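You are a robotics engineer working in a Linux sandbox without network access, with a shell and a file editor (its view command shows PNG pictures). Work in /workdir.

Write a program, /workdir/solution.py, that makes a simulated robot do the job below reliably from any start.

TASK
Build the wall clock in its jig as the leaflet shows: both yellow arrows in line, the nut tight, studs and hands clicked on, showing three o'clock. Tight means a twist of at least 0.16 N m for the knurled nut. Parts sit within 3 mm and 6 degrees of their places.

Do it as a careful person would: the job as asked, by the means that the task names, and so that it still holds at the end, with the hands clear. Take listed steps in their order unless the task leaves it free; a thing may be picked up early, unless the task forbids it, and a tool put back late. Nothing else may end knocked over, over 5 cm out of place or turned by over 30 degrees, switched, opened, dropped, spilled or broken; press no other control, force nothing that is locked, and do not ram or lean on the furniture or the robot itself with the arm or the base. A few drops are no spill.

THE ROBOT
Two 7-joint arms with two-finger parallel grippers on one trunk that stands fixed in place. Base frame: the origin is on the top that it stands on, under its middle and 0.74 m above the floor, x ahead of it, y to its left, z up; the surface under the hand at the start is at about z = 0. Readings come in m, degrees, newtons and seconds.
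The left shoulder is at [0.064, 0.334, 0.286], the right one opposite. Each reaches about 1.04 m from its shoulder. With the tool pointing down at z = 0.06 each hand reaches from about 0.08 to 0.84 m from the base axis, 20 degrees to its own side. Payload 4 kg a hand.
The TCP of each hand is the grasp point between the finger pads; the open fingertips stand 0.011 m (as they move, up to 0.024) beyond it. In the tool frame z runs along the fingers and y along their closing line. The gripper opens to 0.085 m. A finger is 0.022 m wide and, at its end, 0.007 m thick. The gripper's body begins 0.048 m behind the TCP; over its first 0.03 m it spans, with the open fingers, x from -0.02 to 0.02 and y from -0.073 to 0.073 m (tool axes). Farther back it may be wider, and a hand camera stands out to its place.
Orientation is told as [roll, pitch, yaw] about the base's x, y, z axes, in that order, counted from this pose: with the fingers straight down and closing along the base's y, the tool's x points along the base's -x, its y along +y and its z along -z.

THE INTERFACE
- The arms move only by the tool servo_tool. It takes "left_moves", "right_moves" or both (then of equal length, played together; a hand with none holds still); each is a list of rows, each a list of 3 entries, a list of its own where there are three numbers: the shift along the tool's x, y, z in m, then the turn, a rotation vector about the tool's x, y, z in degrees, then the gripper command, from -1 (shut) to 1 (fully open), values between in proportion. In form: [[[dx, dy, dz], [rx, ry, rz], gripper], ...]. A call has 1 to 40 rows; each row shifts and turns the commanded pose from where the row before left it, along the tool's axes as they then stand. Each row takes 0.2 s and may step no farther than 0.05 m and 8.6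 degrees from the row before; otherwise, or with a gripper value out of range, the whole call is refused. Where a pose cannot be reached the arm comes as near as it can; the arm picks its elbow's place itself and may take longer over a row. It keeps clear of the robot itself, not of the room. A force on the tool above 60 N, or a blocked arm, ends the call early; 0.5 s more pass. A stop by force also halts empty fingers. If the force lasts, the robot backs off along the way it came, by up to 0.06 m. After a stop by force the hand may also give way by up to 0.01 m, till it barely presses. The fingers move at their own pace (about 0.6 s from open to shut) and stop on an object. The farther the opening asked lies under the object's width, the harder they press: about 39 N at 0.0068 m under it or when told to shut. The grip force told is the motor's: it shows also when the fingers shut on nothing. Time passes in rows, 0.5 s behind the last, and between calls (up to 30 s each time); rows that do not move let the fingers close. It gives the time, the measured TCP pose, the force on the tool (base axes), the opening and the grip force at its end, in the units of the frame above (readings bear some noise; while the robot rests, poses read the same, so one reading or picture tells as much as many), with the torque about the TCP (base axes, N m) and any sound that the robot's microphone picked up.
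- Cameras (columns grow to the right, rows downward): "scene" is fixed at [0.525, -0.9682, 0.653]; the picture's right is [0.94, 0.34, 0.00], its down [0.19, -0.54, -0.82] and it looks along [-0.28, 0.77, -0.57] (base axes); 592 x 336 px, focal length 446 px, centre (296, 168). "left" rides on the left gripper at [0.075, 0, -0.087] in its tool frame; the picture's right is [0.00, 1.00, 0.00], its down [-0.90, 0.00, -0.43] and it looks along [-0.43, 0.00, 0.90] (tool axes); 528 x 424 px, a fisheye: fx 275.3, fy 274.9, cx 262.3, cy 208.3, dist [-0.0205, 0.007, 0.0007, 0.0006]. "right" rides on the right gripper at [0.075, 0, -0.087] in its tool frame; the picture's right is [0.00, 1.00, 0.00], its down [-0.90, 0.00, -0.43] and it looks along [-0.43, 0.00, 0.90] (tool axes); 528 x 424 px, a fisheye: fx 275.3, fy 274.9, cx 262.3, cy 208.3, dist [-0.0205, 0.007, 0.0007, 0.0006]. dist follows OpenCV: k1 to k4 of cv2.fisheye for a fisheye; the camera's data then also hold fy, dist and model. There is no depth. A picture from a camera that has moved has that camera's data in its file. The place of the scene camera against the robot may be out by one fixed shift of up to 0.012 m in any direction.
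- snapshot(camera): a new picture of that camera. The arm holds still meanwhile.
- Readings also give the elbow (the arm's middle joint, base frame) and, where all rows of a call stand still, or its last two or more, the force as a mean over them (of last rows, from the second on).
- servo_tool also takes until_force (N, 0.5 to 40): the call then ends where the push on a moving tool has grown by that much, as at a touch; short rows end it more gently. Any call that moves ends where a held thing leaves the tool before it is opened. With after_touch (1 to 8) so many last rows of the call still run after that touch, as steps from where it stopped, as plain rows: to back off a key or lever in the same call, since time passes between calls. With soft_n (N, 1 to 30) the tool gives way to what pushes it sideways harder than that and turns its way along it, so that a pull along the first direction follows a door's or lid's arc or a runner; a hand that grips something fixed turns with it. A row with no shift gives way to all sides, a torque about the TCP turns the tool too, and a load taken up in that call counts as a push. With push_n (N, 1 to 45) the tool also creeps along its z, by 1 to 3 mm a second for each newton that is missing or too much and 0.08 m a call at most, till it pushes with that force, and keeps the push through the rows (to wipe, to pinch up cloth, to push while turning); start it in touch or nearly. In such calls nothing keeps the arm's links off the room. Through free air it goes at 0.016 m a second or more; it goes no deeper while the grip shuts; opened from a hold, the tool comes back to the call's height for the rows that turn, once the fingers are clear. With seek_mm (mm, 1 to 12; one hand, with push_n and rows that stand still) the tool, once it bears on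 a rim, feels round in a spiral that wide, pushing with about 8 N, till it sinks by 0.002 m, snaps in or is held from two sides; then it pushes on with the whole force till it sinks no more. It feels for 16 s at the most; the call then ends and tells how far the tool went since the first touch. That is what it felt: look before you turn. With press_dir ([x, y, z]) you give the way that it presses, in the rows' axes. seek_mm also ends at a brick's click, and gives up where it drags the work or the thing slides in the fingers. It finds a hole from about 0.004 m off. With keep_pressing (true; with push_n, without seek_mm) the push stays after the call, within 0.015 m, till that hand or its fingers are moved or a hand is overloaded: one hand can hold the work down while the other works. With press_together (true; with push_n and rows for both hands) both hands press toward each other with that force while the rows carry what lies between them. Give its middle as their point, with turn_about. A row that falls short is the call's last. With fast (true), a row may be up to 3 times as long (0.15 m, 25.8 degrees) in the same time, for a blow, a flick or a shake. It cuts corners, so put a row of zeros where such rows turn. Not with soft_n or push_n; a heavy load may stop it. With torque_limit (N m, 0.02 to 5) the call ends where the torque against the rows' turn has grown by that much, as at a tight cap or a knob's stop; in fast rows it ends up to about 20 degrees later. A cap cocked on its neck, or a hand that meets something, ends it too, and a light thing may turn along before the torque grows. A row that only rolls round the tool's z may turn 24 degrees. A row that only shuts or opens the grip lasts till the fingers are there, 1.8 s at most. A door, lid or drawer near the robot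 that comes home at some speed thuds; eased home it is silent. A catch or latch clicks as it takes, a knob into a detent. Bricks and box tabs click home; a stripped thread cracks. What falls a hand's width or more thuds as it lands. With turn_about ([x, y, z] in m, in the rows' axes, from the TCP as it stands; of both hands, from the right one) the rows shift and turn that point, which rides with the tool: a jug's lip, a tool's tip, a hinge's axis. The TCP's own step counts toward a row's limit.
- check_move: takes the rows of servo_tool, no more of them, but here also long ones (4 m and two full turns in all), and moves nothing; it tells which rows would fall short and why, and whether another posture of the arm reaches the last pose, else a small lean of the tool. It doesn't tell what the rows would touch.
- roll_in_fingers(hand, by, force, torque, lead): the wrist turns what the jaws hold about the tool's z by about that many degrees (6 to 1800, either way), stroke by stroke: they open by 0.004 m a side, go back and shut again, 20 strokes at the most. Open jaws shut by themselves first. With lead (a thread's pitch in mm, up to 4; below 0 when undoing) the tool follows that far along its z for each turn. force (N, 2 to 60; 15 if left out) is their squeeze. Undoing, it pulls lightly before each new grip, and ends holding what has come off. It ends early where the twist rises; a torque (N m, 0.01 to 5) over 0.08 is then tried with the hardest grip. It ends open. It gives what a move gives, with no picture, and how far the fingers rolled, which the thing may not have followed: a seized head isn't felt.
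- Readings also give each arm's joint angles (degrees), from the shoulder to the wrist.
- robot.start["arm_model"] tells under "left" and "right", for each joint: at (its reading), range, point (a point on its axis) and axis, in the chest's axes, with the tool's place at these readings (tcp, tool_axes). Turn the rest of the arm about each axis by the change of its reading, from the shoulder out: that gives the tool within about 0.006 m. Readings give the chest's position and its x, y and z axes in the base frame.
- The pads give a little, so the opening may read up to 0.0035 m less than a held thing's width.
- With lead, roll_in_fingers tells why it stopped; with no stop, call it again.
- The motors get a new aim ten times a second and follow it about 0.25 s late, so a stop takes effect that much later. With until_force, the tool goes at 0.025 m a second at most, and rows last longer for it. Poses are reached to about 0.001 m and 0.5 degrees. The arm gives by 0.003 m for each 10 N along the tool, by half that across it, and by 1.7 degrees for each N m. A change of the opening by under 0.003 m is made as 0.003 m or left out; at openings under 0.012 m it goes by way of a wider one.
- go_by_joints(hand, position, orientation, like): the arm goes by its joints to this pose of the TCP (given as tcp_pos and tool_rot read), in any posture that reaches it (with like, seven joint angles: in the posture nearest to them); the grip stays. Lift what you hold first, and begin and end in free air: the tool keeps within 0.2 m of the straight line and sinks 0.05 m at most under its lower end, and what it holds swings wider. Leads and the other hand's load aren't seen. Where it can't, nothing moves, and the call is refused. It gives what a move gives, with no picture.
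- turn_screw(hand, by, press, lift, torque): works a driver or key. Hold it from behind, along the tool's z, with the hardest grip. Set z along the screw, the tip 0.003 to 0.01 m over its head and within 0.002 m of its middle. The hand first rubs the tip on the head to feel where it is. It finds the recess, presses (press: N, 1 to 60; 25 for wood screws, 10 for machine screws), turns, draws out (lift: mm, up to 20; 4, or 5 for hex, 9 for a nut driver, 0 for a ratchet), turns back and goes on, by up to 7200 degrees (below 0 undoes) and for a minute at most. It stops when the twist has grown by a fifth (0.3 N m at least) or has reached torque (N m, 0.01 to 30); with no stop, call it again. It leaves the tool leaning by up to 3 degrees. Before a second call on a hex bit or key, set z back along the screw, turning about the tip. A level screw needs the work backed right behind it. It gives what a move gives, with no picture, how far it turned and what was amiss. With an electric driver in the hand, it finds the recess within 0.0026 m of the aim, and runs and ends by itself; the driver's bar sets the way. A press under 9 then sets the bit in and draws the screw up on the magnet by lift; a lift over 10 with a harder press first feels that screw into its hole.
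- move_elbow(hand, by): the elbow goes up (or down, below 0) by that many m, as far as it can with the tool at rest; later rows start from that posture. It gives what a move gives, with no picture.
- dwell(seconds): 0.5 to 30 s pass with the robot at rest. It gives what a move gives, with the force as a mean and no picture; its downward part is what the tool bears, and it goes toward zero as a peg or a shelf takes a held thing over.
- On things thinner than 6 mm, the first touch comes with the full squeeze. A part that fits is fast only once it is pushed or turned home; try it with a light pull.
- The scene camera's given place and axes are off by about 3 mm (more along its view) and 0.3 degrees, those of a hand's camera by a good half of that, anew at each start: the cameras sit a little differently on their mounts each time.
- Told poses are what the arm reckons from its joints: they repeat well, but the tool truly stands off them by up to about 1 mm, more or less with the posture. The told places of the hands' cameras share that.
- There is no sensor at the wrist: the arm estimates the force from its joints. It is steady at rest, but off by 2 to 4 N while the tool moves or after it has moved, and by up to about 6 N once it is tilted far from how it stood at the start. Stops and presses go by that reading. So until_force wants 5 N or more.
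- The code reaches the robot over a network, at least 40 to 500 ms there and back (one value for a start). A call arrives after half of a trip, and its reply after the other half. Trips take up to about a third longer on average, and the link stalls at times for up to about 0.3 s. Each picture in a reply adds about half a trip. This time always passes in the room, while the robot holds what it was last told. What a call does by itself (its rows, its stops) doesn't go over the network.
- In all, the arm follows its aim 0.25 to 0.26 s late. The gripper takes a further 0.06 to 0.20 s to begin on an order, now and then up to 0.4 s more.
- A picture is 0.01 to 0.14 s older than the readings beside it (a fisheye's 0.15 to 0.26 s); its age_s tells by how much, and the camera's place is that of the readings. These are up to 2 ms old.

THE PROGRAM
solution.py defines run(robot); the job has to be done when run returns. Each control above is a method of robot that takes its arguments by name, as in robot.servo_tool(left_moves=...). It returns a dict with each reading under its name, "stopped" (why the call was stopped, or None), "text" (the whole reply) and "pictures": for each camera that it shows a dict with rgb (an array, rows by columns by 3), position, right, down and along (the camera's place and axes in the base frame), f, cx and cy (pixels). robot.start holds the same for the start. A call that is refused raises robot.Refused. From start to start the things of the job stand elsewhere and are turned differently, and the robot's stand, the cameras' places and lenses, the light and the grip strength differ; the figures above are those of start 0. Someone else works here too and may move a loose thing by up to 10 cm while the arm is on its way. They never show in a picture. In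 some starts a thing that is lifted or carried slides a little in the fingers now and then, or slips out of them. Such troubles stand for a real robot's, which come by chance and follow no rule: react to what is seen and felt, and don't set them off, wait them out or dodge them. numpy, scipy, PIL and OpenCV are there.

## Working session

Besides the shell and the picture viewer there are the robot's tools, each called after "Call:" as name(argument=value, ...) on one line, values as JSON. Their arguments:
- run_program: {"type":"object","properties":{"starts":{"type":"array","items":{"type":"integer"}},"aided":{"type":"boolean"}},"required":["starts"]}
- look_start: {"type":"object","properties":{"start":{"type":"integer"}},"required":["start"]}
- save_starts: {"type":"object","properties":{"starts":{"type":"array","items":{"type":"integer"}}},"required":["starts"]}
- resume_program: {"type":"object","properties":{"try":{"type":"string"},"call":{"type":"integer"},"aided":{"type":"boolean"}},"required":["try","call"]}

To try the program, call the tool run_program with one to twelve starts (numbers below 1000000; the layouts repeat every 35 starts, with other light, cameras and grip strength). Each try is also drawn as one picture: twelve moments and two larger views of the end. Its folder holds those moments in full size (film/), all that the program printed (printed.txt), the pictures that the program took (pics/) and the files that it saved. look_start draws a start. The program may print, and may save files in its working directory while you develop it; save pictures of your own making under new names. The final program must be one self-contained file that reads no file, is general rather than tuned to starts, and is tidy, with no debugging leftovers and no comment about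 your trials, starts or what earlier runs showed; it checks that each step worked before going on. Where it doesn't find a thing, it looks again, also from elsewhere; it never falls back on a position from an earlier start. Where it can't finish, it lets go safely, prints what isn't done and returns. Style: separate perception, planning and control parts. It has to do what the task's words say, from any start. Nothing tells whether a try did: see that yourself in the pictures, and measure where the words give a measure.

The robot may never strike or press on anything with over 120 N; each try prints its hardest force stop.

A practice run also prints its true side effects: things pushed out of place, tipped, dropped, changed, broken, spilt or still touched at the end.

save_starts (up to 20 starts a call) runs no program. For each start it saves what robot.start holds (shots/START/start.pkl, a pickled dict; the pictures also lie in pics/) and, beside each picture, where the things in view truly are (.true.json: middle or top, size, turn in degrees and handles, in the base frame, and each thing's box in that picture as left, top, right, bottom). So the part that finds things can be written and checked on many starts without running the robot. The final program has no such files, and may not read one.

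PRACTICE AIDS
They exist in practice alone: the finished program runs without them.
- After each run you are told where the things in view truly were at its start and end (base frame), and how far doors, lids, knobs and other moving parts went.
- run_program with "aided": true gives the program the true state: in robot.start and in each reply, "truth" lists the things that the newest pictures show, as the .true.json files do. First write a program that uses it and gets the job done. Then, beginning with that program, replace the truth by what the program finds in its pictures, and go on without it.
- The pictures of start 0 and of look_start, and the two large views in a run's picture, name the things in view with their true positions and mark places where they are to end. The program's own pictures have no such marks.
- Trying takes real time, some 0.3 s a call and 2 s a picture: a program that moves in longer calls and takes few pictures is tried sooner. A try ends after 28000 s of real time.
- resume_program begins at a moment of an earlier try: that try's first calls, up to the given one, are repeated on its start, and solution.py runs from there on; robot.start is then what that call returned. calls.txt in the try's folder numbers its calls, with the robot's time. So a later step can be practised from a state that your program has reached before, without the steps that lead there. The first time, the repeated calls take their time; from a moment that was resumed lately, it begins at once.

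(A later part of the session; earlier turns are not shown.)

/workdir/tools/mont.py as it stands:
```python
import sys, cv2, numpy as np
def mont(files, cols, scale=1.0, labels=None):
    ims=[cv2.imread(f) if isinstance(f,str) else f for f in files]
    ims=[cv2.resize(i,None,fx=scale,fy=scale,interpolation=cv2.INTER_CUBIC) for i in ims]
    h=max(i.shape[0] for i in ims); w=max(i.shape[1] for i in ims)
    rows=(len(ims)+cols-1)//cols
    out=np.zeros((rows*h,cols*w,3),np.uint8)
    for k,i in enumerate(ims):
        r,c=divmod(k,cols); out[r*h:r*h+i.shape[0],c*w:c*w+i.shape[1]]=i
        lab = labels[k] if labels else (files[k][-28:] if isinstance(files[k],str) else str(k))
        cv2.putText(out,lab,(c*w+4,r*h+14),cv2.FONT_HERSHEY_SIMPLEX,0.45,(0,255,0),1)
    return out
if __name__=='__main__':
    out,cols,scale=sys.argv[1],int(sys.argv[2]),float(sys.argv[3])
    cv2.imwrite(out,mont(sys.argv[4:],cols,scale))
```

View /workdir/v/a.png

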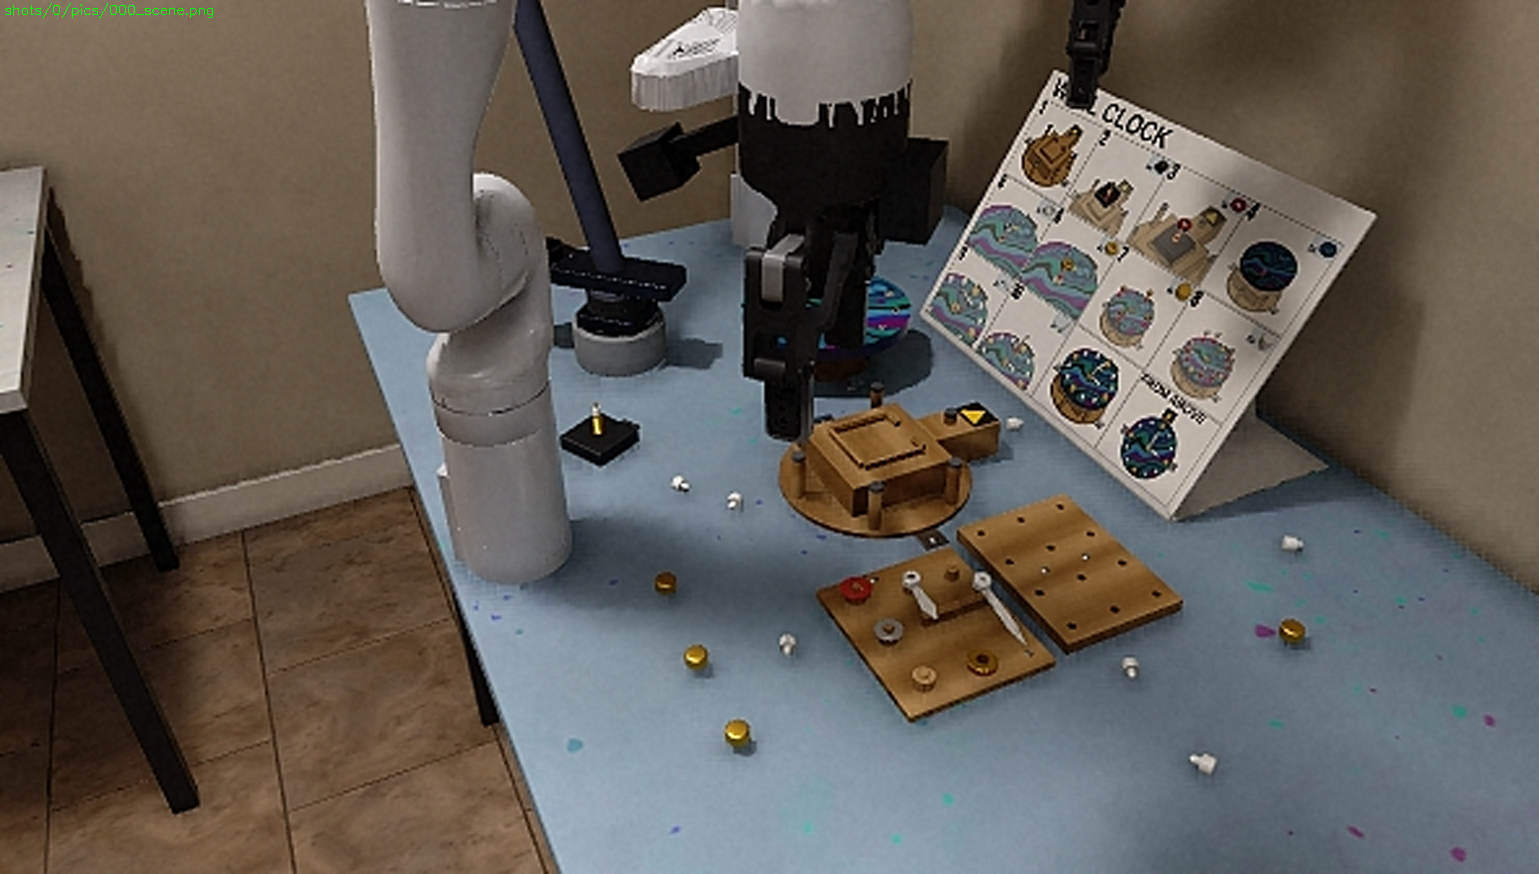

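View /workdir/v/b.png

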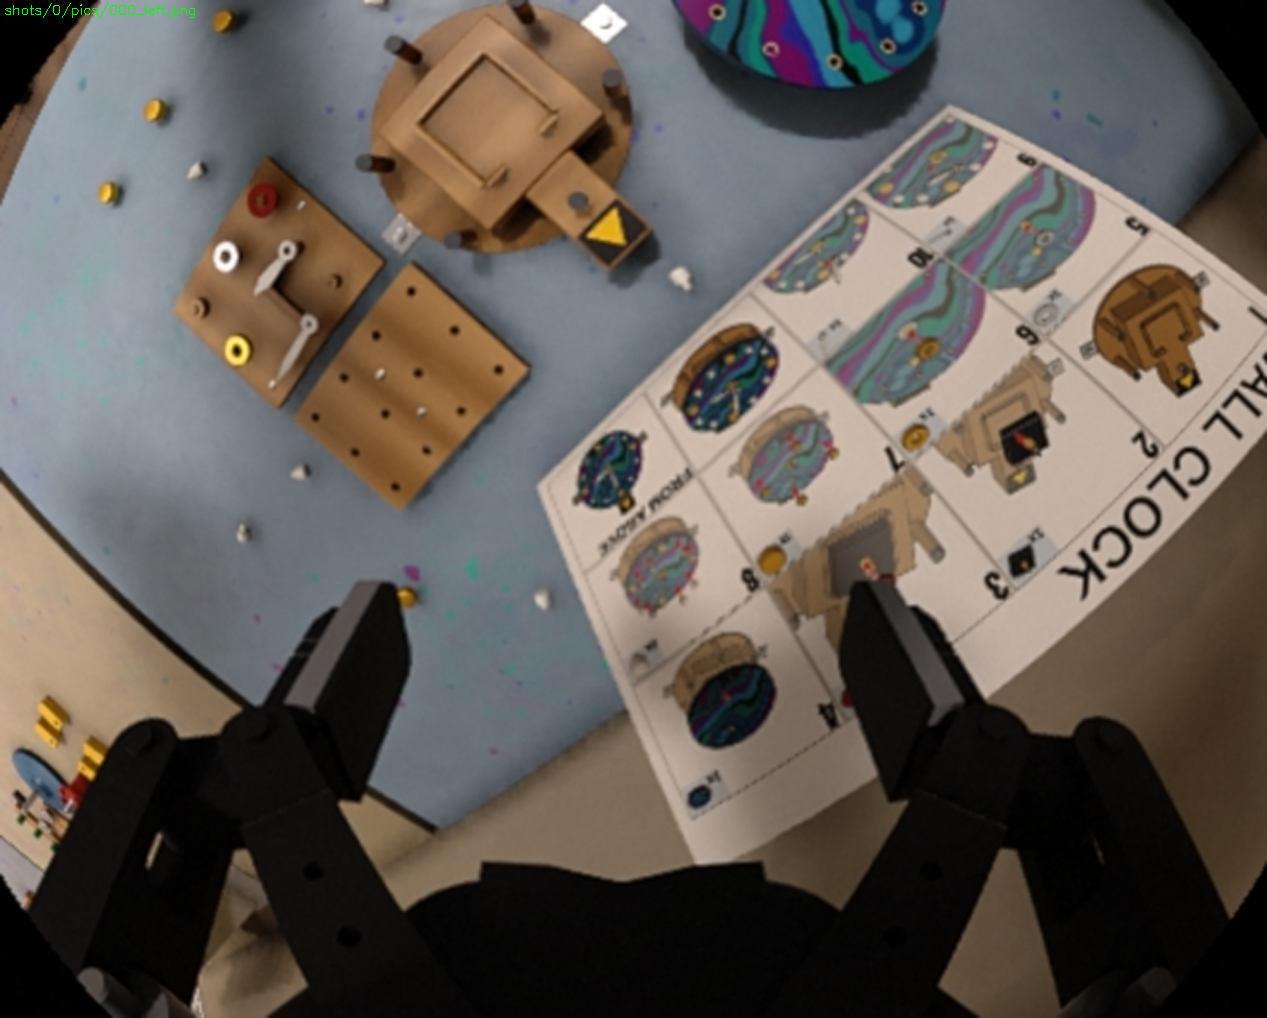

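View /workdir/v/c.png

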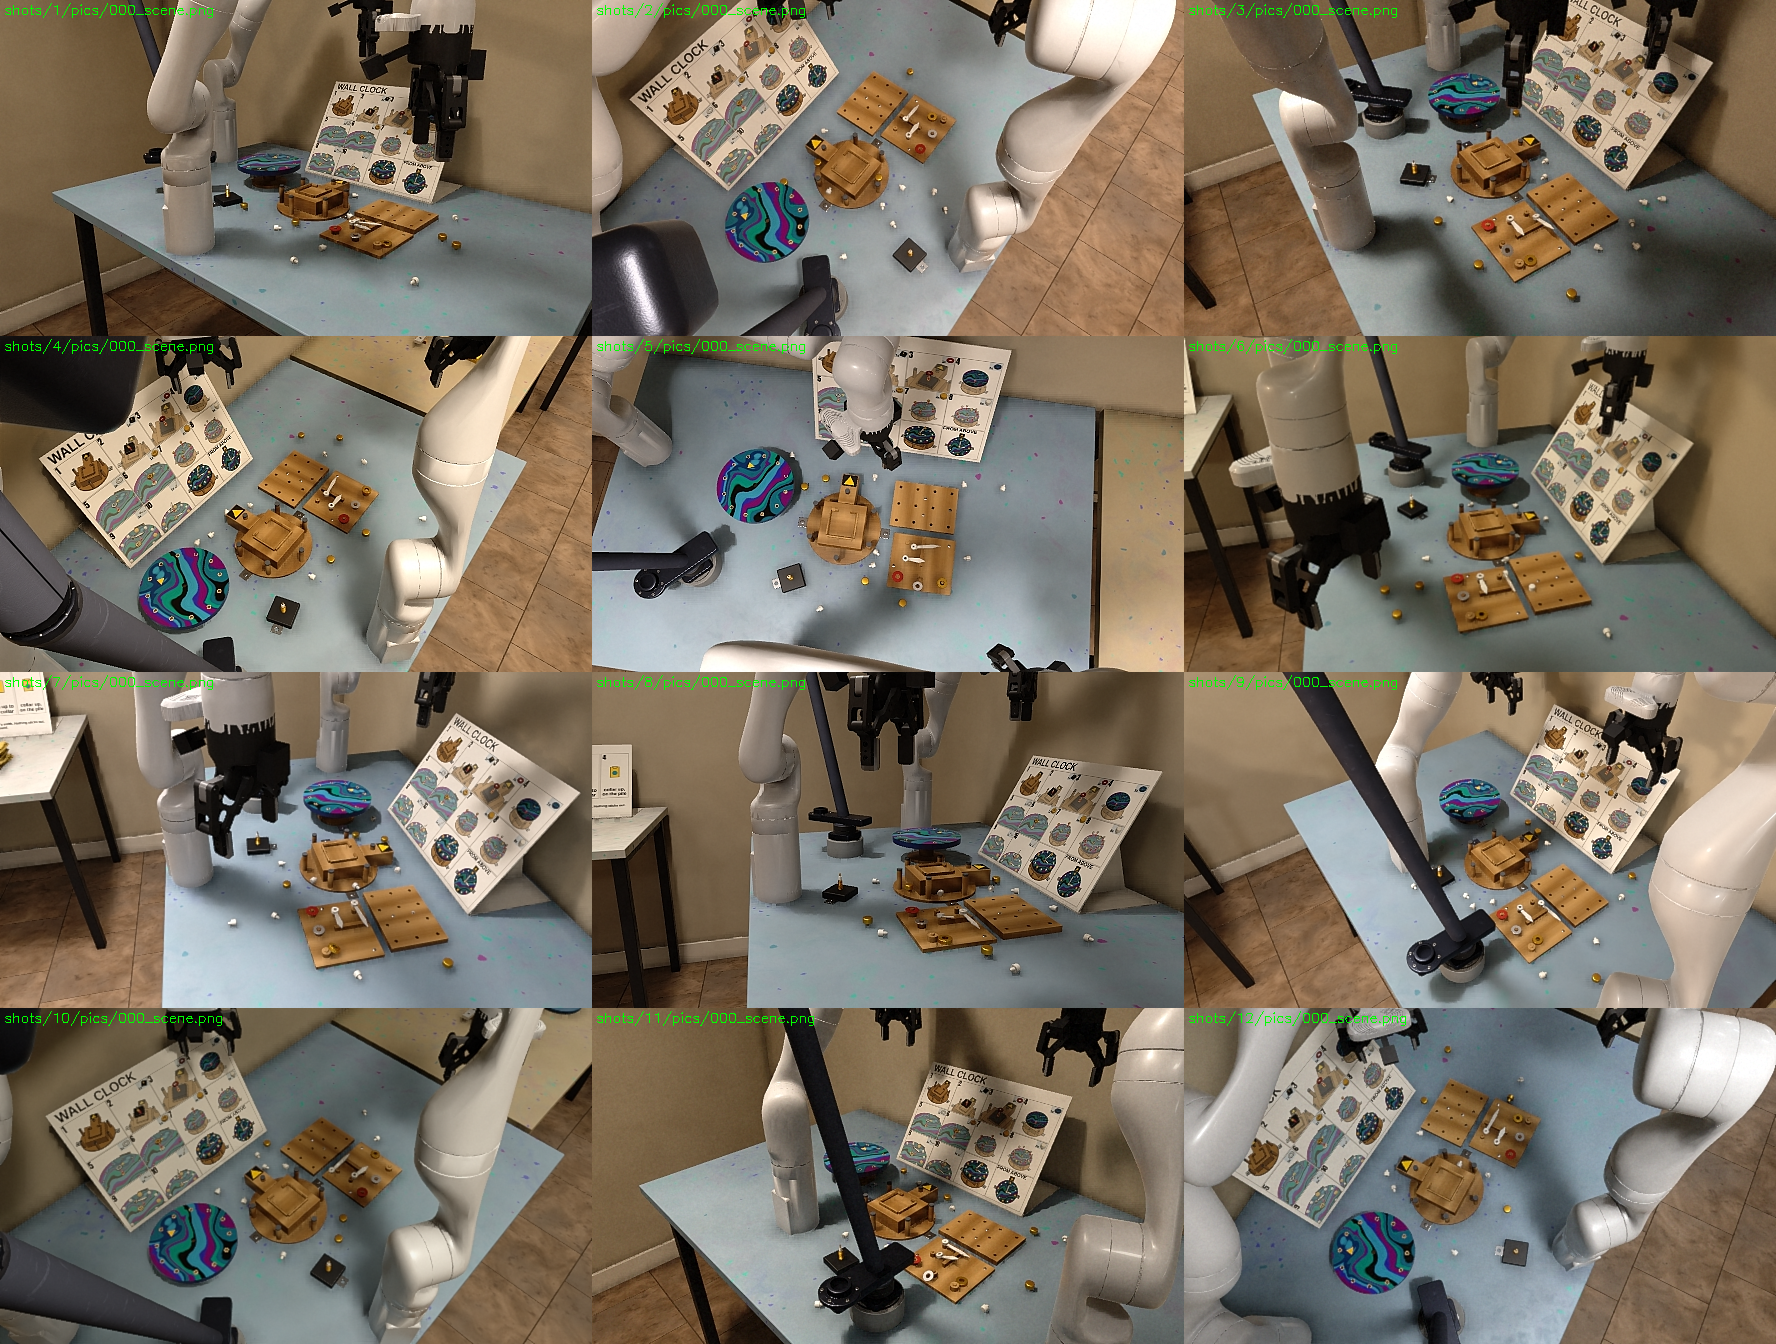

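```bash
cd /workdir; cat > tools/truth.py <<'E'
import json,sys,pickle
def things(s):
    out={}
    for c in ('scene','left','right'):
        for t in json.load(open(f'/workdir/shots/{s}/pics/000_{c}.true.json'))['things']:
            out[(t['name'],tuple(t['centre']))]=t
    return sorted(out.values(),key=lambda t:t['name'])
if __name__=='__main__':
    for s in range(35):
        T=things(s)
        d=pickle.load(open(f'/workdir/shots/{s}/start.pkl','rb'))
        print('---',s,'L',d['left_tcp_pos'],d['left_tool_rot'],'R',d['right_tcp_pos'],d['right_tool_rot'],'chest',d['chest position'])
        print('   ', ' | '.join(f"{t['name'][:9]} {t['centre']} y{t['yaw']:.0f} t{t['tilt']}" for t in T if 'stud' not in t['name']))
        print('   gold', [t['tilt'] for t in T if 'gold' in t['name']],'white',[t['tilt'] for t in T if 'white' in t['name']])
E
python3 tools/truth.py
```

```text
--- 0 L [0.4577, -0.0437, 0.3662] [0.0, 0.0, 0.0] R [0.3839, -0.5063, 0.3489] [0.0, 0.0, -0.1] chest [0.0, -0.0001, 0.2859]
    clock mov [0.059, -0.157, 0.026] y-17 t0 | hour hand [0.408, -0.296, 0.022] y-51 t0 | knurled n [0.467, -0.342, 0.012] y41 t0 | minute ha [0.471, -0.287, 0.018] y-135 t11 | poured di [0.214, 0.066, 0.057] y-20 t0 | rubber wa [0.356, -0.302, 0.019] y-45 t0 | steel was [0.392, -0.339, 0.019] y-45 t0
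   gold [0, 0, 0] white [90, 90, 90, 90, 90, 90]
--- 1 L [0.4562, -0.0587, 0.3657] [0.0, 0.0, 0.0] R [0.4352, -0.6142, 0.2763] [-0.1, -0.1, 0.0] chest [-0.0, -0.0, 0.2857]
    clock mov [0.103, -0.088, 0.026] y122 t0 | hour hand [0.409, -0.293, 0.022] y-45 t0 | knurled n [0.449, -0.366, 0.012] y39 t0 | minute ha [0.43, -0.272, 0.019] y-136 t11 | poured di [0.214, 0.066, 0.057] y-20 t0 | rubber wa [0.356, -0.302, 0.019] y-45 t0 | steel was [0.392, -0.339, 0.019] y-45 t0
   gold [0, 0, 0] white [90, 90, 90, 90, 107, 90]
--- 2 L [0.4568, -0.0521, 0.3661] [0.0, 0.0, 0.0] R [0.3711, -0.4535, 0.3334] [0.0, 0.1, -0.1] chest [0.0001, -0.0, 0.2857]
    clock mov [0.062, -0.203, 0.026] y128 t0 | hour hand [0.374, -0.258, 0.022] y-45 t0 | knurled n [0.408, -0.313, 0.012] y29 t0 | minute ha [0.425, -0.264, 0.018] y-134 t11 | poured di [0.179, 0.101, 0.057] y-20 t0 | rubber wa [0.32, -0.267, 0.019] y-45 t0 | steel was [0.357, -0.303, 0.019] y-45 t0
   gold [0, 0, 0] white [90, 90, 90, 90, 90, 90]
--- 3 L [0.5786, 0.04, 0.2582] [0.0, 0.0, 0.0] R [0.3652, -0.2791, 0.3573] [0.0, 0.0, 0.0] chest [-0.0, -0.0, 0.2859]
    clock mov [0.141, -0.153, 0.026] y-87 t0 | hour hand [0.374, -0.258, 0.022] y-45 t0 | knurled n [0.413, -0.327, 0.012] y45 t0 | minute ha [0.425, -0.243, 0.028] y-140 t27 | poured di [0.179, 0.101, 0.057] y-20 t0 | rubber wa [0.32, -0.267, 0.019] y-45 t0 | steel was [0.368, -0.315, 0.014] y-42 t29
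   gold [0, 0, 0] white [90, 90, 90, 90, 90, 90]
--- 4 L [0.4586, -0.0325, 0.3657] [0.0, 0.0, 0.0] R [0.4141, -0.5152, 0.3515] [0.0, 0.0, 0.0] chest [0.0001, 0.0, 0.2857]
    clock mov [0.141, -0.123, 0.026] y61 t0 | hour hand [0.409, -0.293, 0.022] y-45 t0 | knurled n [0.429, -0.376, 0.022] y45 t0 | minute ha [0.458, -0.292, 0.022] y-126 t0 | poured di [0.214, 0.066, 0.057] y-20 t0 | rubber wa [0.356, -0.302, 0.019] y-45 t0 | steel was [0.392, -0.339, 0.019] y-45 t0
   gold [0, 0, 0] white [90, 90, 90, 90, 90, 90]
--- 5 L [0.4508, -0.0903, 0.2633] [0.0, 0.0, 0.0] R [0.3749, -0.5717, 0.3368] [0.0, 0.0, 0.0] chest [0.0, 0.0001, 0.2857]
    clock mov [0.147, -0.151, 0.026] y71 t0 | hour hand [0.409, -0.293, 0.022] y-45 t0 | knurled n [0.428, -0.376, 0.022] y48 t0 | minute ha [0.45, -0.286, 0.026] y-130 t25 | poured di [0.214, 0.066, 0.057] y-20 t0 | rubber wa [0.356, -0.302, 0.019] y-45 t0 | steel was [0.38, -0.347, 0.014] y-45 t31
   gold [0, 0, 0, 0] white [90, 90, 90, 90, 90]
--- 6 L [0.5433, -0.0044, 0.2802] [0.0, 0.0, -0.1] R [0.4201, -0.6304, 0.274] [0.0, 0.0, 0.0] chest [0.0, -0.0001, 0.2859]
    clock mov [0.123, -0.13, 0.026] y-103 t0 | hour hand [0.409, -0.293, 0.022] y-45 t0 | knurled n [0.444, -0.36, 0.012] y40 t0 | minute ha [0.452, -0.26, 0.02] y135 t90 | poured di [0.214, 0.066, 0.057] y-20 t0 | rubber wa [0.356, -0.302, 0.019] y-45 t0 | steel was [0.392, -0.339, 0.019] y-45 t0
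   gold [0, 0, 0] white [90, 0, 90, 90, 90, 90]
--- 7 L [0.4562, -0.0598, 0.3652] [0.0, 0.1, 0.1] R [0.375, -0.5025, 0.3321] [0.0, 0.0, 0.1] chest [0.0001, 0.0001, 0.2858]
    clock mov [0.131, -0.164, 0.026] y-50 t0 | hour hand [0.409, -0.293, 0.022] y-45 t0 | knurled n [0.438, -0.362, 0.017] y47 t33 | minute ha [0.441, -0.26, 0.022] y-130 t0 | poured di [0.214, 0.066, 0.057] y-20 t0 | rubber wa [0.356, -0.302, 0.019] y-45 t0 | steel was [0.392, -0.339, 0.019] y-45 t0
   gold [0, 0, 0] white [90, 90, 90, 90, 90, 90]
--- 8 L [0.4595, -0.0165, 0.3657] [0.0, 0.0, 0.0] R [0.4179, -0.4999, 0.3099] [-0.1, -0.1, 0.0] chest [0.0, -0.0001, 0.2858]
    clock mov [0.174, -0.279, 0.026] y-176 t0 | hour hand [0.421, -0.299, 0.021] y-37 t22 | knurled n [0.449, -0.369, 0.012] y39 t0 | minute ha [0.463, -0.291, 0.022] y-135 t0 | poured di [0.214, 0.066, 0.057] y-20 t0 | rubber wa [0.356, -0.302, 0.019] y-45 t0 | steel was [0.392, -0.339, 0.019] y-45 t0
   gold [0, 0, 0] white [90, 90, 90, 90, 90, 90]
--- 9 L [0.4441, 0.4427, 0.2893] [0.0, 0.0, 0.0] R [0.3736, -0.0359, 0.3639] [0.0, 0.1, 0.0] chest [0.0001, -0.0001, 0.2859]
    clock mov [0.086, 0.234, 0.026] y2 t0 | hour hand [0.182, 0.003, 0.022] y-90 t0 | knurled n [0.163, -0.062, 0.012] y-13 t0 | minute ha [0.239, -0.021, 0.012] y-176 t0 | poured di [0.298, 0.395, 0.057] y-65 t0 | rubber wa [0.138, 0.035, 0.019] y-90 t0 | steel was [0.138, -0.017, 0.019] y-90 t0
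   gold [0, 0, 0] white [90, 90, 90, 90, 90, 90]
--- 10 L [0.5429, 0.0326, 0.2842] [0.0, 0.0, 0.1] R [0.4031, -0.4804, 0.3201] [0.0, 0.0, 0.0] chest [-0.0, -0.0, 0.2857]
    clock mov [0.16, -0.218, 0.026] y143 t0 | hour hand [0.414, -0.303, 0.022] y-51 t0 | knurled n [0.473, -0.348, 0.012] y46 t0 | minute ha [0.444, -0.257, 0.019] y-137 t11 | poured di [0.214, 0.066, 0.057] y-20 t0 | rubber wa [0.356, -0.302, 0.019] y-45 t0 | steel was [0.392, -0.339, 0.019] y-45 t0
   gold [0, 0, 0] white [90, 90, 90, 90, 90, 90]
--- 11 L [0.4721, 0.4135, 0.3448] [0.1, -0.1, -0.1] R [0.4533, -0.0747, 0.3568] [0.0, 0.0, 0.0] chest [-0.0001, 0.0001, 0.2859]
    clock mov [0.035, 0.136, 0.026] y174 t0 | hour hand [0.19, -0.009, 0.021] y-85 t21 | knurled n [0.16, -0.069, 0.012] y14 t0 | minute ha [0.222, -0.006, 0.022] y-180 t0 | poured di [0.298, 0.395, 0.057] y-65 t0 | rubber wa [0.138, 0.033, 0.019] y-90 t0 | steel was [0.124, -0.015, 0.015] y-91 t33
   gold [0, 0, 0] white [90, 90, 90, 90, 90, 90]
--- 12 L [0.456, -0.0594, 0.366] [0.0, 0.0, 0.0] R [0.3755, -0.5023, 0.3293] [0.0, 0.0, 0.0] chest [0.0002, -0.0001, 0.2857]
    clock mov [0.094, -0.193, 0.026] y-27 t0 | hour hand [0.374, -0.258, 0.022] y-45 t0 | knurled n [0.409, -0.317, 0.012] y52 t0 | minute ha [0.416, -0.25, 0.027] y-139 t25 | poured di [0.179, 0.101, 0.057] y-20 t0 | rubber wa [0.32, -0.267, 0.019] y-45 t0 | steel was [0.357, -0.303, 0.019] y-45 t0
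   gold [90, 0, 0] white [180, 90, 90, 90, 90, 90]
--- 13 L [0.4566, -0.058, 0.3658] [0.0, 0.0, 0.1] R [0.4118, -0.4703, 0.2944] [0.0, 0.0, 0.0] chest [0.0, -0.0, 0.2857]
    clock mov [0.139, -0.192, 0.026] y-155 t0 | hour hand [0.409, -0.293, 0.022] y-45 t0 | knurled n [0.429, -0.376, 0.022] y45 t0 | minute ha [0.445, -0.272, 0.022] y-135 t0 | poured di [0.214, 0.066, 0.057] y-20 t0 | rubber wa [0.356, -0.302, 0.019] y-45 t0 | steel was [0.392, -0.339, 0.019] y-45 t0
   gold [0, 0, 0] white [90, 90, 180, 90, 90, 90]
--- 14 L [0.4556, -0.0624, 0.3649] [0.0, 0.1, 0.1] R [0.443, -0.5495, 0.3154] [0.0, 0.0, 0.0] chest [0.0002, 0.0, 0.2859]
    clock mov [0.198, -0.242, 0.026] y131 t0 | hour hand [0.394, -0.277, 0.022] y-57 t0 | knurled n [0.394, -0.34, 0.022] y45 t0 | minute ha [0.417, -0.247, 0.026] y-136 t23 | poured di [0.179, 0.101, 0.057] y-20 t0 | rubber wa [0.32, -0.267, 0.019] y-45 t0 | steel was [0.357, -0.303, 0.019] y-45 t0
   gold [0, 0, 0] white [90, 90, 90, 90, 90, 90]
--- 15 L [0.4576, -0.0419, 0.3659] [0.0, 0.0, 0.0] R [0.4189, -0.4726, 0.3621] [-0.1, -0.1, -0.1] chest [0.0001, -0.0, 0.2857]
    clock mov [0.132, -0.15, 0.026] y45 t0 | hour hand [0.425, -0.294, 0.021] y-45 t21 | knurled n [0.454, -0.357, 0.012] y42 t0 | minute ha [0.455, -0.262, 0.02] y-139 t42 | poured di [0.214, 0.066, 0.057] y-20 t0 | rubber wa [0.356, -0.302, 0.019] y-45 t0 | steel was [0.391, -0.339, 0.019] y-43 t0
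   gold [0, 0, 0] white [90, 90, 90, 90, 90, 90]
--- 16 L [0.4563, -0.0565, 0.366] [0.0, 0.0, 0.0] R [0.454, -0.6, 0.2644] [0.0, -0.1, 0.0] chest [-0.0001, 0.0001, 0.2858]
    clock mov [0.092, -0.196, 0.026] y83 t0 | hour hand [0.414, -0.308, 0.022] y-43 t23 | knurled n [0.429, -0.375, 0.022] y45 t0 | minute ha [0.453, -0.264, 0.021] y-137 t15 | poured di [0.214, 0.066, 0.057] y-20 t0 | rubber wa [0.356, -0.302, 0.019] y-45 t0 | steel was [0.392, -0.339, 0.019] y-45 t0
   gold [0, 0, 0] white [90, 90, 90, 90, 0, 90]
--- 17 L [0.4592, -0.0245, 0.3658] [0.0, 0.0, 0.0] R [0.3984, -0.4444, 0.3272] [-0.1, -0.1, 0.0] chest [-0.0, 0.0001, 0.2857]
    clock mov [0.164, -0.242, 0.026] y-60 t0 | hour hand [0.409, -0.294, 0.022] y-45 t0 | knurled n [0.451, -0.362, 0.012] y43 t0 | minute ha [0.451, -0.281, 0.024] y-137 t21 | poured di [0.214, 0.066, 0.057] y-20 t0 | rubber wa [0.356, -0.302, 0.019] y-45 t0 | steel was [0.392, -0.339, 0.019] y-45 t0
   gold [0, 0, 0] white [90, 90, 90, 90, 90, 0]
--- 18 L [0.456, -0.0598, 0.3658] [0.0, 0.0, 0.0] R [0.4827, -0.5198, 0.2619] [0.0, 0.0, 0.0] chest [-0.0001, 0.0001, 0.286]
    clock mov [0.109, -0.174, 0.026] y-179 t0 | hour hand [0.423, -0.297, 0.021] y-46 t21 | knurled n [0.437, -0.359, 0.017] y46 t29 | minute ha [0.444, -0.272, 0.022] y-135 t0 | poured di [0.214, 0.066, 0.057] y-20 t0 | rubber wa [0.356, -0.302, 0.019] y-45 t0 | steel was [0.392, -0.339, 0.019] y-45 t0
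   gold [0, 45, 0] white [90, 90, 90, 90, 90, 90]
--- 19 L [0.4588, -0.0217, 0.3662] [-0.1, 0.0, 0.0] R [0.4996, -0.5093, 0.3067] [-0.1, -0.1, 0.0] chest [-0.0001, 0.0, 0.2859]
    clock mov [0.087, -0.126, 0.026] y-146 t0 | hour hand [0.409, -0.293, 0.022] y-45 t0 | knurled n [0.468, -0.344, 0.012] y49 t0 | minute ha [0.444, -0.272, 0.022] y-135 t0 | poured di [0.214, 0.066, 0.057] y-20 t0 | rubber wa [0.356, -0.302, 0.019] y-45 t0 | steel was [0.392, -0.339, 0.019] y-45 t0
   gold [0, 44, 0] white [90, 90, 90, 90, 90, 90]
--- 20 L [0.4601, -0.0088, 0.3666] [0.1, -0.2, -0.1] R [0.4315, -0.6241, 0.3095] [0.1, 0.0, 0.1] chest [0.0, -0.0001, 0.2858]
    clock mov [0.115, -0.205, 0.026] y168 t0 | hour hand [0.418, -0.283, 0.02] y-43 t51 | knurled n [0.475, -0.343, 0.012] y42 t0 | minute ha [0.458, -0.256, 0.013] y-37 t90 | poured di [0.214, 0.066, 0.057] y-20 t0 | rubber wa [0.356, -0.302, 0.019] y-45 t0 | steel was [0.392, -0.339, 0.019] y-45 t0
   gold [0, 0, 0] white [90, 90, 90, 90, 90, 90]
--- 21 L [0.3393, 0.1635, 0.3646] [0.0, 0.0, -0.2] R [0.434, -0.1523, 0.3176] [0.0, 0.0, 0.0] chest [0.0001, 0.0, 0.2859]
    clock mov [-0.005, 0.126, 0.026] y127 t0 | hour hand [0.182, 0.003, 0.022] y-90 t0 | knurled n [0.183, -0.076, 0.012] y-10 t0 | minute ha [0.229, -0.022, 0.028] y175 t27 | poured di [0.298, 0.395, 0.057] y-65 t0 | rubber wa [0.138, 0.035, 0.019] y-90 t0 | steel was [0.138, -0.017, 0.019] y-90 t0
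   gold [0, 0, 0] white [90, 90, 90, 90, 90, 90]
--- 22 L [0.5359, -0.0874, 0.2734] [0.0, 0.0, 0.0] R [0.4112, -0.5571, 0.2878] [-0.1, -0.1, 0.0] chest [-0.0002, 0.0002, 0.2856]
    clock mov [0.123, -0.214, 0.026] y63 t0 | hour hand [0.409, -0.293, 0.022] y-45 t0 | knurled n [0.441, -0.358, 0.012] y63 t0 | minute ha [0.468, -0.288, 0.019] y-135 t11 | poured di [0.214, 0.066, 0.057] y-20 t0 | rubber wa [0.356, -0.302, 0.019] y-45 t0 | steel was [0.392, -0.339, 0.019] y-45 t0
   gold [0, 0, 0] white [90, 90, 90, 90, 90, 90]
--- 23 L [0.4518, -0.0844, 0.3199] [0.0, 0.0, 0.0] R [0.3852, -0.4446, 0.31] [-0.1, 0.0, 0.1] chest [0.0001, -0.0001, 0.2858]
    clock mov [0.091, -0.2, 0.026] y30 t0 | hour hand [0.409, -0.293, 0.022] y-45 t0 | knurled n [0.444, -0.356, 0.012] y48 t0 | minute ha [0.461, -0.265, 0.012] y-127 t0 | poured di [0.214, 0.066, 0.057] y-20 t0 | rubber wa [0.356, -0.302, 0.019] y-45 t0 | steel was [0.392, -0.339, 0.019] y-45 t0
   gold [0, 0, 0] white [90, 180, 90, 90, 90, 90]
--- 24 L [0.4532, -0.0797, 0.2935] [0.0, 0.0, 0.0] R [0.4558, -0.6151, 0.2812] [-0.1, 0.0, -0.2] chest [0.0001, -0.0002, 0.2858]
    clock mov [0.085, -0.096, 0.026] y79 t0 | hour hand [0.374, -0.258, 0.022] y-45 t0 | knurled n [0.41, -0.322, 0.012] y49 t0 | minute ha [0.409, -0.237, 0.022] y-135 t0 | poured di [0.179, 0.101, 0.057] y-20 t0 | rubber wa [0.32, -0.267, 0.019] y-45 t0 | steel was [0.357, -0.303, 0.019] y-45 t0
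   gold [0, 0, 0] white [90, 90, 90, 90, 90, 90]
--- 25 L [0.5427, -0.031, 0.2885] [0.0, 0.0, 0.1] R [0.4478, -0.5174, 0.3183] [-0.1, -0.1, 0.0] chest [0.0, 0.0001, 0.2858]
    clock mov [0.185, -0.227, 0.026] y85 t0 | hour hand [0.409, -0.293, 0.022] y-45 t0 | knurled n [0.453, -0.351, 0.012] y66 t0 | minute ha [0.444, -0.272, 0.022] y-135 t0 | poured di [0.214, 0.066, 0.057] y-20 t0 | rubber wa [0.356, -0.302, 0.019] y-45 t0 | steel was [0.392, -0.339, 0.019] y-45 t0
   gold [0, 0, 0] white [90, 90, 90, 90, 90, 90]
--- 26 L [0.4573, -0.0471, 0.366] [0.0, 0.0, 0.0] R [0.3702, -0.4551, 0.3457] [0.1, 0.1, -0.2] chest [0.0001, -0.0002, 0.2858]
    clock mov [0.134, -0.223, 0.026] y-14 t0 | hour hand [0.409, -0.293, 0.022] y-45 t0 | knurled n [0.429, -0.376, 0.022] y45 t0 | minute ha [0.458, -0.276, 0.025] y-135 t22 | poured di [0.214, 0.066, 0.057] y-20 t0 | rubber wa [0.356, -0.302, 0.019] y-45 t0 | steel was [0.392, -0.339, 0.019] y-45 t0
   gold [0, 0, 0] white [90, 90, 90, 90, 90, 90]
--- 27 L [0.4598, -0.0125, 0.3657] [0.0, 0.0, 0.0] R [0.4452, -0.5208, 0.3036] [0.0, 0.1, -0.1] chest [0.0, -0.0002, 0.2857]
    clock mov [0.135, -0.148, 0.026] y19 t0 | hour hand [0.416, -0.305, 0.021] y-43 t22 | knurled n [0.445, -0.358, 0.012] y52 t0 | minute ha [0.444, -0.272, 0.022] y-135 t0 | poured di [0.214, 0.066, 0.057] y-20 t0 | rubber wa [0.356, -0.302, 0.019] y-45 t0 | steel was [0.392, -0.339, 0.019] y-45 t0
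   gold [0, 0, 0] white [90, 90, 90, 90, 90, 90]
--- 28 L [0.4564, -0.0559, 0.3656] [0.0, 0.0, 0.0] R [0.4273, -0.5102, 0.303] [-0.1, -0.1, 0.0] chest [-0.0, 0.0001, 0.2859]
    clock mov [0.088, -0.136, 0.026] y32 t0 | hour hand [0.409, -0.293, 0.022] y-45 t0 | knurled n [0.429, -0.376, 0.022] y45 t0 | minute ha [0.444, -0.272, 0.022] y-135 t0 | poured di [0.214, 0.066, 0.057] y-20 t0 | rubber wa [0.356, -0.302, 0.019] y-45 t0 | steel was [0.392, -0.339, 0.019] y-45 t0
   gold [0, 0, 0] white [90, 90, 90, 90, 90, 90]
--- 29 L [0.5426, -0.0298, 0.2941] [0.0, 0.0, -0.1] R [0.4105, -0.4738, 0.2899] [0.0, 0.0, 0.0] chest [-0.0001, -0.0, 0.2859]
    clock mov [0.174, -0.158, 0.026] y132 t0 | hour hand [0.409, -0.293, 0.022] y-45 t0 | knurled n [0.456, -0.355, 0.012] y32 t0 | minute ha [0.459, -0.273, 0.024] y-130 t20 | poured di [0.214, 0.066, 0.057] y-20 t0 | rubber wa [0.356, -0.302, 0.019] y-45 t0 | steel was [0.392, -0.339, 0.019] y-45 t0
   gold [0, 0, 0] white [90, 90, 90, 90, 90, 90]
--- 30 L [0.4513, -0.085, 0.313] [0.0, 0.0, 0.1] R [0.3485, -0.4729, 0.3599] [0.0, 0.0, 0.0] chest [-0.0001, -0.0, 0.2858]
    clock mov [0.101, -0.125, 0.026] y145 t0 | hour hand [0.409, -0.293, 0.022] y-45 t0 | knurled n [0.443, -0.356, 0.012] y36 t0 | minute ha [0.452, -0.255, 0.012] y-124 t0 | poured di [0.214, 0.066, 0.057] y-20 t0 | rubber wa [0.356, -0.302, 0.019] y-45 t0 | steel was [0.392, -0.339, 0.019] y-45 t0
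   gold [0, 0, 0] white [90, 90, 90, 90, 90, 90]
--- 31 L [0.5366, -0.0865, 0.2783] [0.0, -0.1, 0.0] R [0.4166, -0.5055, 0.338] [0.1, 0.0, 0.0] chest [-0.0001, 0.0001, 0.2858]
    clock mov [0.152, -0.233, 0.026] y28 t0 | hour hand [0.409, -0.293, 0.022] y-45 t0 | knurled n [0.429, -0.376, 0.022] y45 t0 | minute ha [0.448, -0.289, 0.026] y-135 t24 | poured di [0.214, 0.066, 0.057] y-20 t0 | rubber wa [0.356, -0.302, 0.019] y-45 t0 | steel was [0.392, -0.339, 0.019] y-45 t0
   gold [0, 0, 0] white [90, 90, 90, 90, 90, 0]
--- 32 L [0.4592, -0.0178, 0.3659] [0.0, 0.0, 0.0] R [0.4268, -0.4595, 0.352] [0.0, -0.1, 0.0] chest [-0.0, -0.0001, 0.2859]
    clock mov [0.096, -0.141, 0.026] y-168 t0 | hour hand [0.424, -0.296, 0.021] y-38 t21 | knurled n [0.469, -0.347, 0.012] y57 t0 | minute ha [0.444, -0.272, 0.022] y-135 t0 | poured di [0.214, 0.066, 0.057] y-20 t0 | rubber wa [0.356, -0.301, 0.019] y-48 t0 | steel was [0.392, -0.339, 0.019] y-45 t0
   gold [0, 0, 0] white [90, 90, 90, 90, 90, 90]
--- 33 L [0.4513, -0.0884, 0.2853] [0.0, 0.0, 0.0] R [0.3526, -0.5282, 0.3552] [0.0, 0.0, 0.0] chest [0.0, 0.0, 0.286]
    clock mov [0.098, -0.104, 0.026] y-166 t0 | hour hand [0.401, -0.278, 0.019] y-54 t16 | knurled n [0.394, -0.34, 0.022] y45 t0 | minute ha [0.423, -0.241, 0.026] y-133 t23 | poured di [0.179, 0.101, 0.057] y-20 t0 | rubber wa [0.322, -0.267, 0.019] y-39 t0 | steel was [0.357, -0.303, 0.019] y-45 t0
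   gold [0, 0, 0] white [90, 90, 90, 90, 90, 90]
--- 34 L [0.456, -0.0578, 0.3659] [0.0, 0.0, 0.0] R [0.415, -0.4755, 0.3467] [0.0, 0.0, 0.0] chest [-0.0001, -0.0, 0.2856]
    clock mov [0.122, -0.136, 0.026] y-157 t0 | hour hand [0.409, -0.293, 0.022] y-45 t0 | knurled n [0.458, -0.351, 0.012] y39 t0 | minute ha [0.458, -0.278, 0.026] y-126 t25 | poured di [0.214, 0.066, 0.057] y-20 t0 | rubber wa [0.356, -0.302, 0.019] y-45 t0 | steel was [0.391, -0.339, 0.019] y-39 t0
   gold [0, 0, 0] white [0, 90, 90, 90, 90, 90]
```

Call:
look_start(start=5)

```text
time_s: 0.0
left_tcp_pos: [0.4508, -0.0903, 0.2633]
left_tool_rot: [0.0, 0.0, 0.0]
left_wrist_force: [0.0, 0.0, 0.0]
left_moment: [0.0, 0.0, 0.0]
left_width: 0.0851
left_gripper_force: 0.0
left_joint angles: [36.3, 40.7, -23.6, 58.4, 15.2, 83.5, 123.6]
left_elbow: [0.283, 0.1731, 0.606]
right_tcp_pos: [0.3749, -0.5717, 0.3368]
right_tool_rot: [0.0, 0.0, 0.0]
right_wrist_force: [0.0, 0.0, 0.0]
right_moment: [0.0, 0.0, 0.0]
right_width: 0.0851
right_gripper_force: 0.0
right_joint angles: [-21.5, 11.9, 20.5, 88.1, -4.2, 80.7, -137.7]
right_elbow: [0.1409, -0.3678, 0.697]
chest position: [0.0, 0.0001, 0.2857]
chest axes: [[1.0, 0.0, 0.0], [0.0, 1.0, 0.0], [0.0, 0.0, 1.0]]
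pictures: runs/003_start5/pics/000_scene.png, runs/003_start5/pics/000_right.png, runs/003_start5/pics/000_left.png
```

View /workdir/runs/003_start5/pics/000_scene.png

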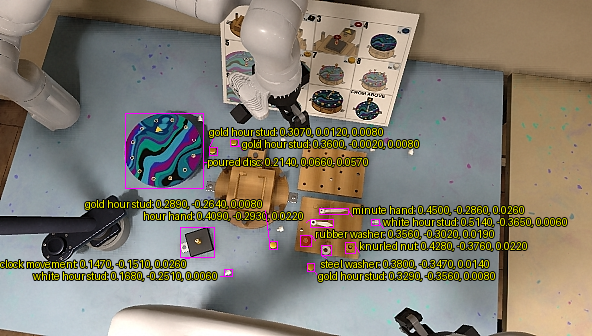

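```bash
cd /workdir; cat > tools/t2.py <<'E'
import sys; sys.path.insert(0,'/workdir/tools')
from truth import things
import numpy as np, cv2, pickle
img=np.full((1100,1100,3),255,np.uint8)
def px(x,y): return (int(550-y*1000),int(900-x*1000))
for s in range(35):
    T=things(s)
    for t in T:
        c=t['centre']
        col={'gold':(0,180,220),'whit':(120,120,120),'cloc':(0,0,0),'pour':(200,0,200)}.get(t['name'][:4],(0,0,255))
        if s in (9,11,21): cv2.drawMarker(img,px(*c[:2]),col,cv2.MARKER_CROSS,10,2)
        else: cv2.circle(img,px(*c[:2]),4,col,-1)
        if 'stud' in t['name'] and (t['tilt'] not in (0,90) or c[2]>0.0085 or ('gold' in t['name'] and t['tilt']!=0)): print(s,t)
for p in [(0,0),(0.06,0.33),(0.06,-0.33)]: cv2.circle(img,px(*p),46,(255,0,0),2)
for v in np.arange(-0.5,0.9,0.1):
    cv2.line(img,px(v,-0.6),px(v,0.6),(220,220,220)); cv2.line(img,px(-0.5,v),px(1,v),(220,220,220))
cv2.imwrite('/workdir/v/a.png',img)
E
python3 tools/t2.py; python3 tools/mont.py v/c.png 3 1 shots/{9,11,21}/pics/000_{scene,left,right}.png
```

```text
1 {'name': 'white hour stud', 'centre': [0.402, -0.21, 0.008], 'size': [0.012, 0.012, 0.016], 'yaw': 11.0, 'tilt': 107, 'foot_top_z': [-0.002, 0.019], 'box': [491, 136, 501, 147]}
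2 {'name': 'gold hour stud', 'centre': [0.261, -0.155, 0.014], 'size': [0.018, 0.018, 0.016], 'yaw': -122.0, 'tilt': 0, 'foot_top_z': [0.006, 0.022], 'box': [434, 77, 448, 91]}
2 {'name': 'white hour stud', 'centre': [0.248, -0.035, 0.012], 'size': [0.012, 0.012, 0.016], 'yaw': -31.0, 'tilt': 90, 'foot_top_z': [0.006, 0.018], 'box': [486, 86, 491, 93]}
6 {'name': 'white hour stud', 'centre': [0.495, -0.251, 0.013], 'size': [0.012, 0.012, 0.016], 'yaw': 152.0, 'tilt': 0, 'foot_top_z': [0.005, 0.021], 'box': [475, 196, 482, 204]}
6 {'name': 'white hour stud', 'centre': [0.393, -0.109, 0.012], 'size': [0.012, 0.012, 0.016], 'yaw': 46.0, 'tilt': 90, 'foot_top_z': [0.003, 0.021]}
7 {'name': 'white hour stud', 'centre': [0.395, -0.181, 0.012], 'size': [0.012, 0.012, 0.016], 'yaw': 69.0, 'tilt': 90, 'foot_top_z': [0.004, 0.02], 'box': [439, 153, 447, 164]}
8 {'name': 'white hour stud', 'centre': [0.36, -0.178, 0.012], 'size': [0.012, 0.012, 0.016], 'yaw': 99.0, 'tilt': 90, 'foot_top_z': [0.006, 0.018], 'box': [451, 113, 462, 124]}
12 {'name': 'gold hour stud', 'centre': [0.469, -0.317, 0.009], 'size': [0.018, 0.018, 0.016], 'yaw': -134.0, 'tilt': 90, 'foot_top_z': [-0.002, 0.02], 'box': [365, 191, 375, 201]}
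12 {'name': 'white hour stud', 'centre': [0.29, -0.199, 0.008], 'size': [0.012, 0.012, 0.016], 'yaw': -74.0, 'tilt': 180, 'foot_top_z': [0.0, 0.016], 'box': [436, 94, 446, 103]}
12 {'name': 'white hour stud', 'centre': [0.336, -0.141, 0.012], 'size': [0.012, 0.012, 0.016], 'yaw': -43.0, 'tilt': 90, 'foot_top_z': [0.006, 0.018], 'box': [460, 124, 469, 134]}
13 {'name': 'white hour stud', 'centre': [0.284, -0.229, 0.008], 'size': [0.012, 0.012, 0.016], 'yaw': -95.0, 'tilt': 180, 'foot_top_z': [0.0, 0.016], 'box': [419, 61, 432, 72]}
16 {'name': 'white hour stud', 'centre': [0.501, -0.314, 0.016], 'size': [0.012, 0.012, 0.016], 'yaw': 152.0, 'tilt': 0, 'foot_top_z': [0.008, 0.024], 'box': [444, 183, 453, 192]}
17 {'name': 'white hour stud', 'centre': [0.275, -0.171, 0.012], 'size': [0.012, 0.012, 0.016], 'yaw': -100.0, 'tilt': 90, 'foot_top_z': [0.006, 0.018], 'box': [427, 69, 439, 79]}
17 {'name': 'white hour stud', 'centre': [0.481, -0.342, 0.016], 'size': [0.012, 0.012, 0.016], 'yaw': -112.0, 'tilt': 0, 'foot_top_z': [0.008, 0.024], 'box': [323, 185, 332, 194]}
18 {'name': 'gold hour stud', 'centre': [0.241, -0.186, 0.007], 'size': [0.018, 0.018, 0.016], 'yaw': -63.0, 'tilt': 45, 'foot_top_z': [-0.008, 0.022], 'box': [474, 2, 494, 22]}
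19 {'name': 'gold hour stud', 'centre': [0.393, -0.222, 0.007], 'size': [0.018, 0.018, 0.016], 'yaw': -135.0, 'tilt': 44, 'foot_top_z': [-0.007, 0.021], 'box': [440, 78, 452, 92]}
19 {'name': 'white hour stud', 'centre': [0.328, -0.044, 0.012], 'size': [0.012, 0.012, 0.016], 'yaw': -3.0, 'tilt': 90, 'foot_top_z': [0.006, 0.018]}
21 {'name': 'white hour stud', 'centre': [0.23, 0.241, 0.012], 'size': [0.012, 0.012, 0.016], 'yaw': -4.0, 'tilt': 90, 'foot_top_z': [0.006, 0.018]}
23 {'name': 'gold hour stud', 'centre': [0.37, -0.173, 0.014], 'size': [0.018, 0.018, 0.016], 'yaw': -135.0, 'tilt': 0, 'foot_top_z': [0.006, 0.022], 'box': [426, 134, 438, 147]}
23 {'name': 'white hour stud', 'centre': [0.229, -0.173, 0.008], 'size': [0.012, 0.012, 0.016], 'yaw': 177.0, 'tilt': 180, 'foot_top_z': [0.0, 0.016], 'box': [430, 49, 442, 60]}
23 {'name': 'white hour stud', 'centre': [0.252, -0.082, 0.012], 'size': [0.012, 0.012, 0.016], 'yaw': -161.0, 'tilt': 90, 'foot_top_z': [0.006, 0.018], 'box': [473, 76, 482, 87]}
24 {'name': 'gold hour stud', 'centre': [0.322, -0.156, 0.014], 'size': [0.018, 0.018, 0.016], 'yaw': 3.0, 'tilt': 0, 'foot_top_z': [0.006, 0.022], 'box': [515, 82, 528, 98]}
24 {'name': 'white hour stud', 'centre': [0.369, -0.08, 0.012], 'size': [0.012, 0.012, 0.016], 'yaw': 22.0, 'tilt': 90, 'foot_top_z': [0.006, 0.018]}
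26 {'name': 'white hour stud', 'centre': [0.294, -0.07, 0.012], 'size': [0.012, 0.012, 0.016], 'yaw': 135.0, 'tilt': 90, 'foot_top_z': [0.003, 0.021]}
27 {'name': 'gold hour stud', 'centre': [0.475, -0.325, 0.016], 'size': [0.018, 0.018, 0.016], 'yaw': 36.0, 'tilt': 0, 'foot_top_z': [0.008, 0.024], 'box': [383, 159, 396, 172]}
31 {'name': 'gold hour stud', 'centre': [0.27, -0.167, 0.014], 'size': [0.018, 0.018, 0.016], 'yaw': 10.0, 'tilt': 0, 'foot_top_z': [0.006, 0.022], 'box': [454, 65, 468, 76]}
31 {'name': 'white hour stud', 'centre': [0.457, -0.344, 0.016], 'size': [0.012, 0.012, 0.016], 'yaw': -179.0, 'tilt': 0, 'foot_top_z': [0.008, 0.024], 'box': [360, 159, 369, 168]}
34 {'name': 'gold hour stud', 'centre': [0.264, -0.088, 0.014], 'size': [0.018, 0.018, 0.016], 'yaw': 43.0, 'tilt': 0, 'foot_top_z': [0.006, 0.022], 'box': [472, 67, 481, 79]}
34 {'name': 'white hour stud', 'centre': [0.584, -0.222, 0.013], 'size': [0.012, 0.012, 0.016], 'yaw': -179.0, 'tilt': 0, 'foot_top_z': [0.005, 0.021], 'box': [392, 226, 399, 234]}
```

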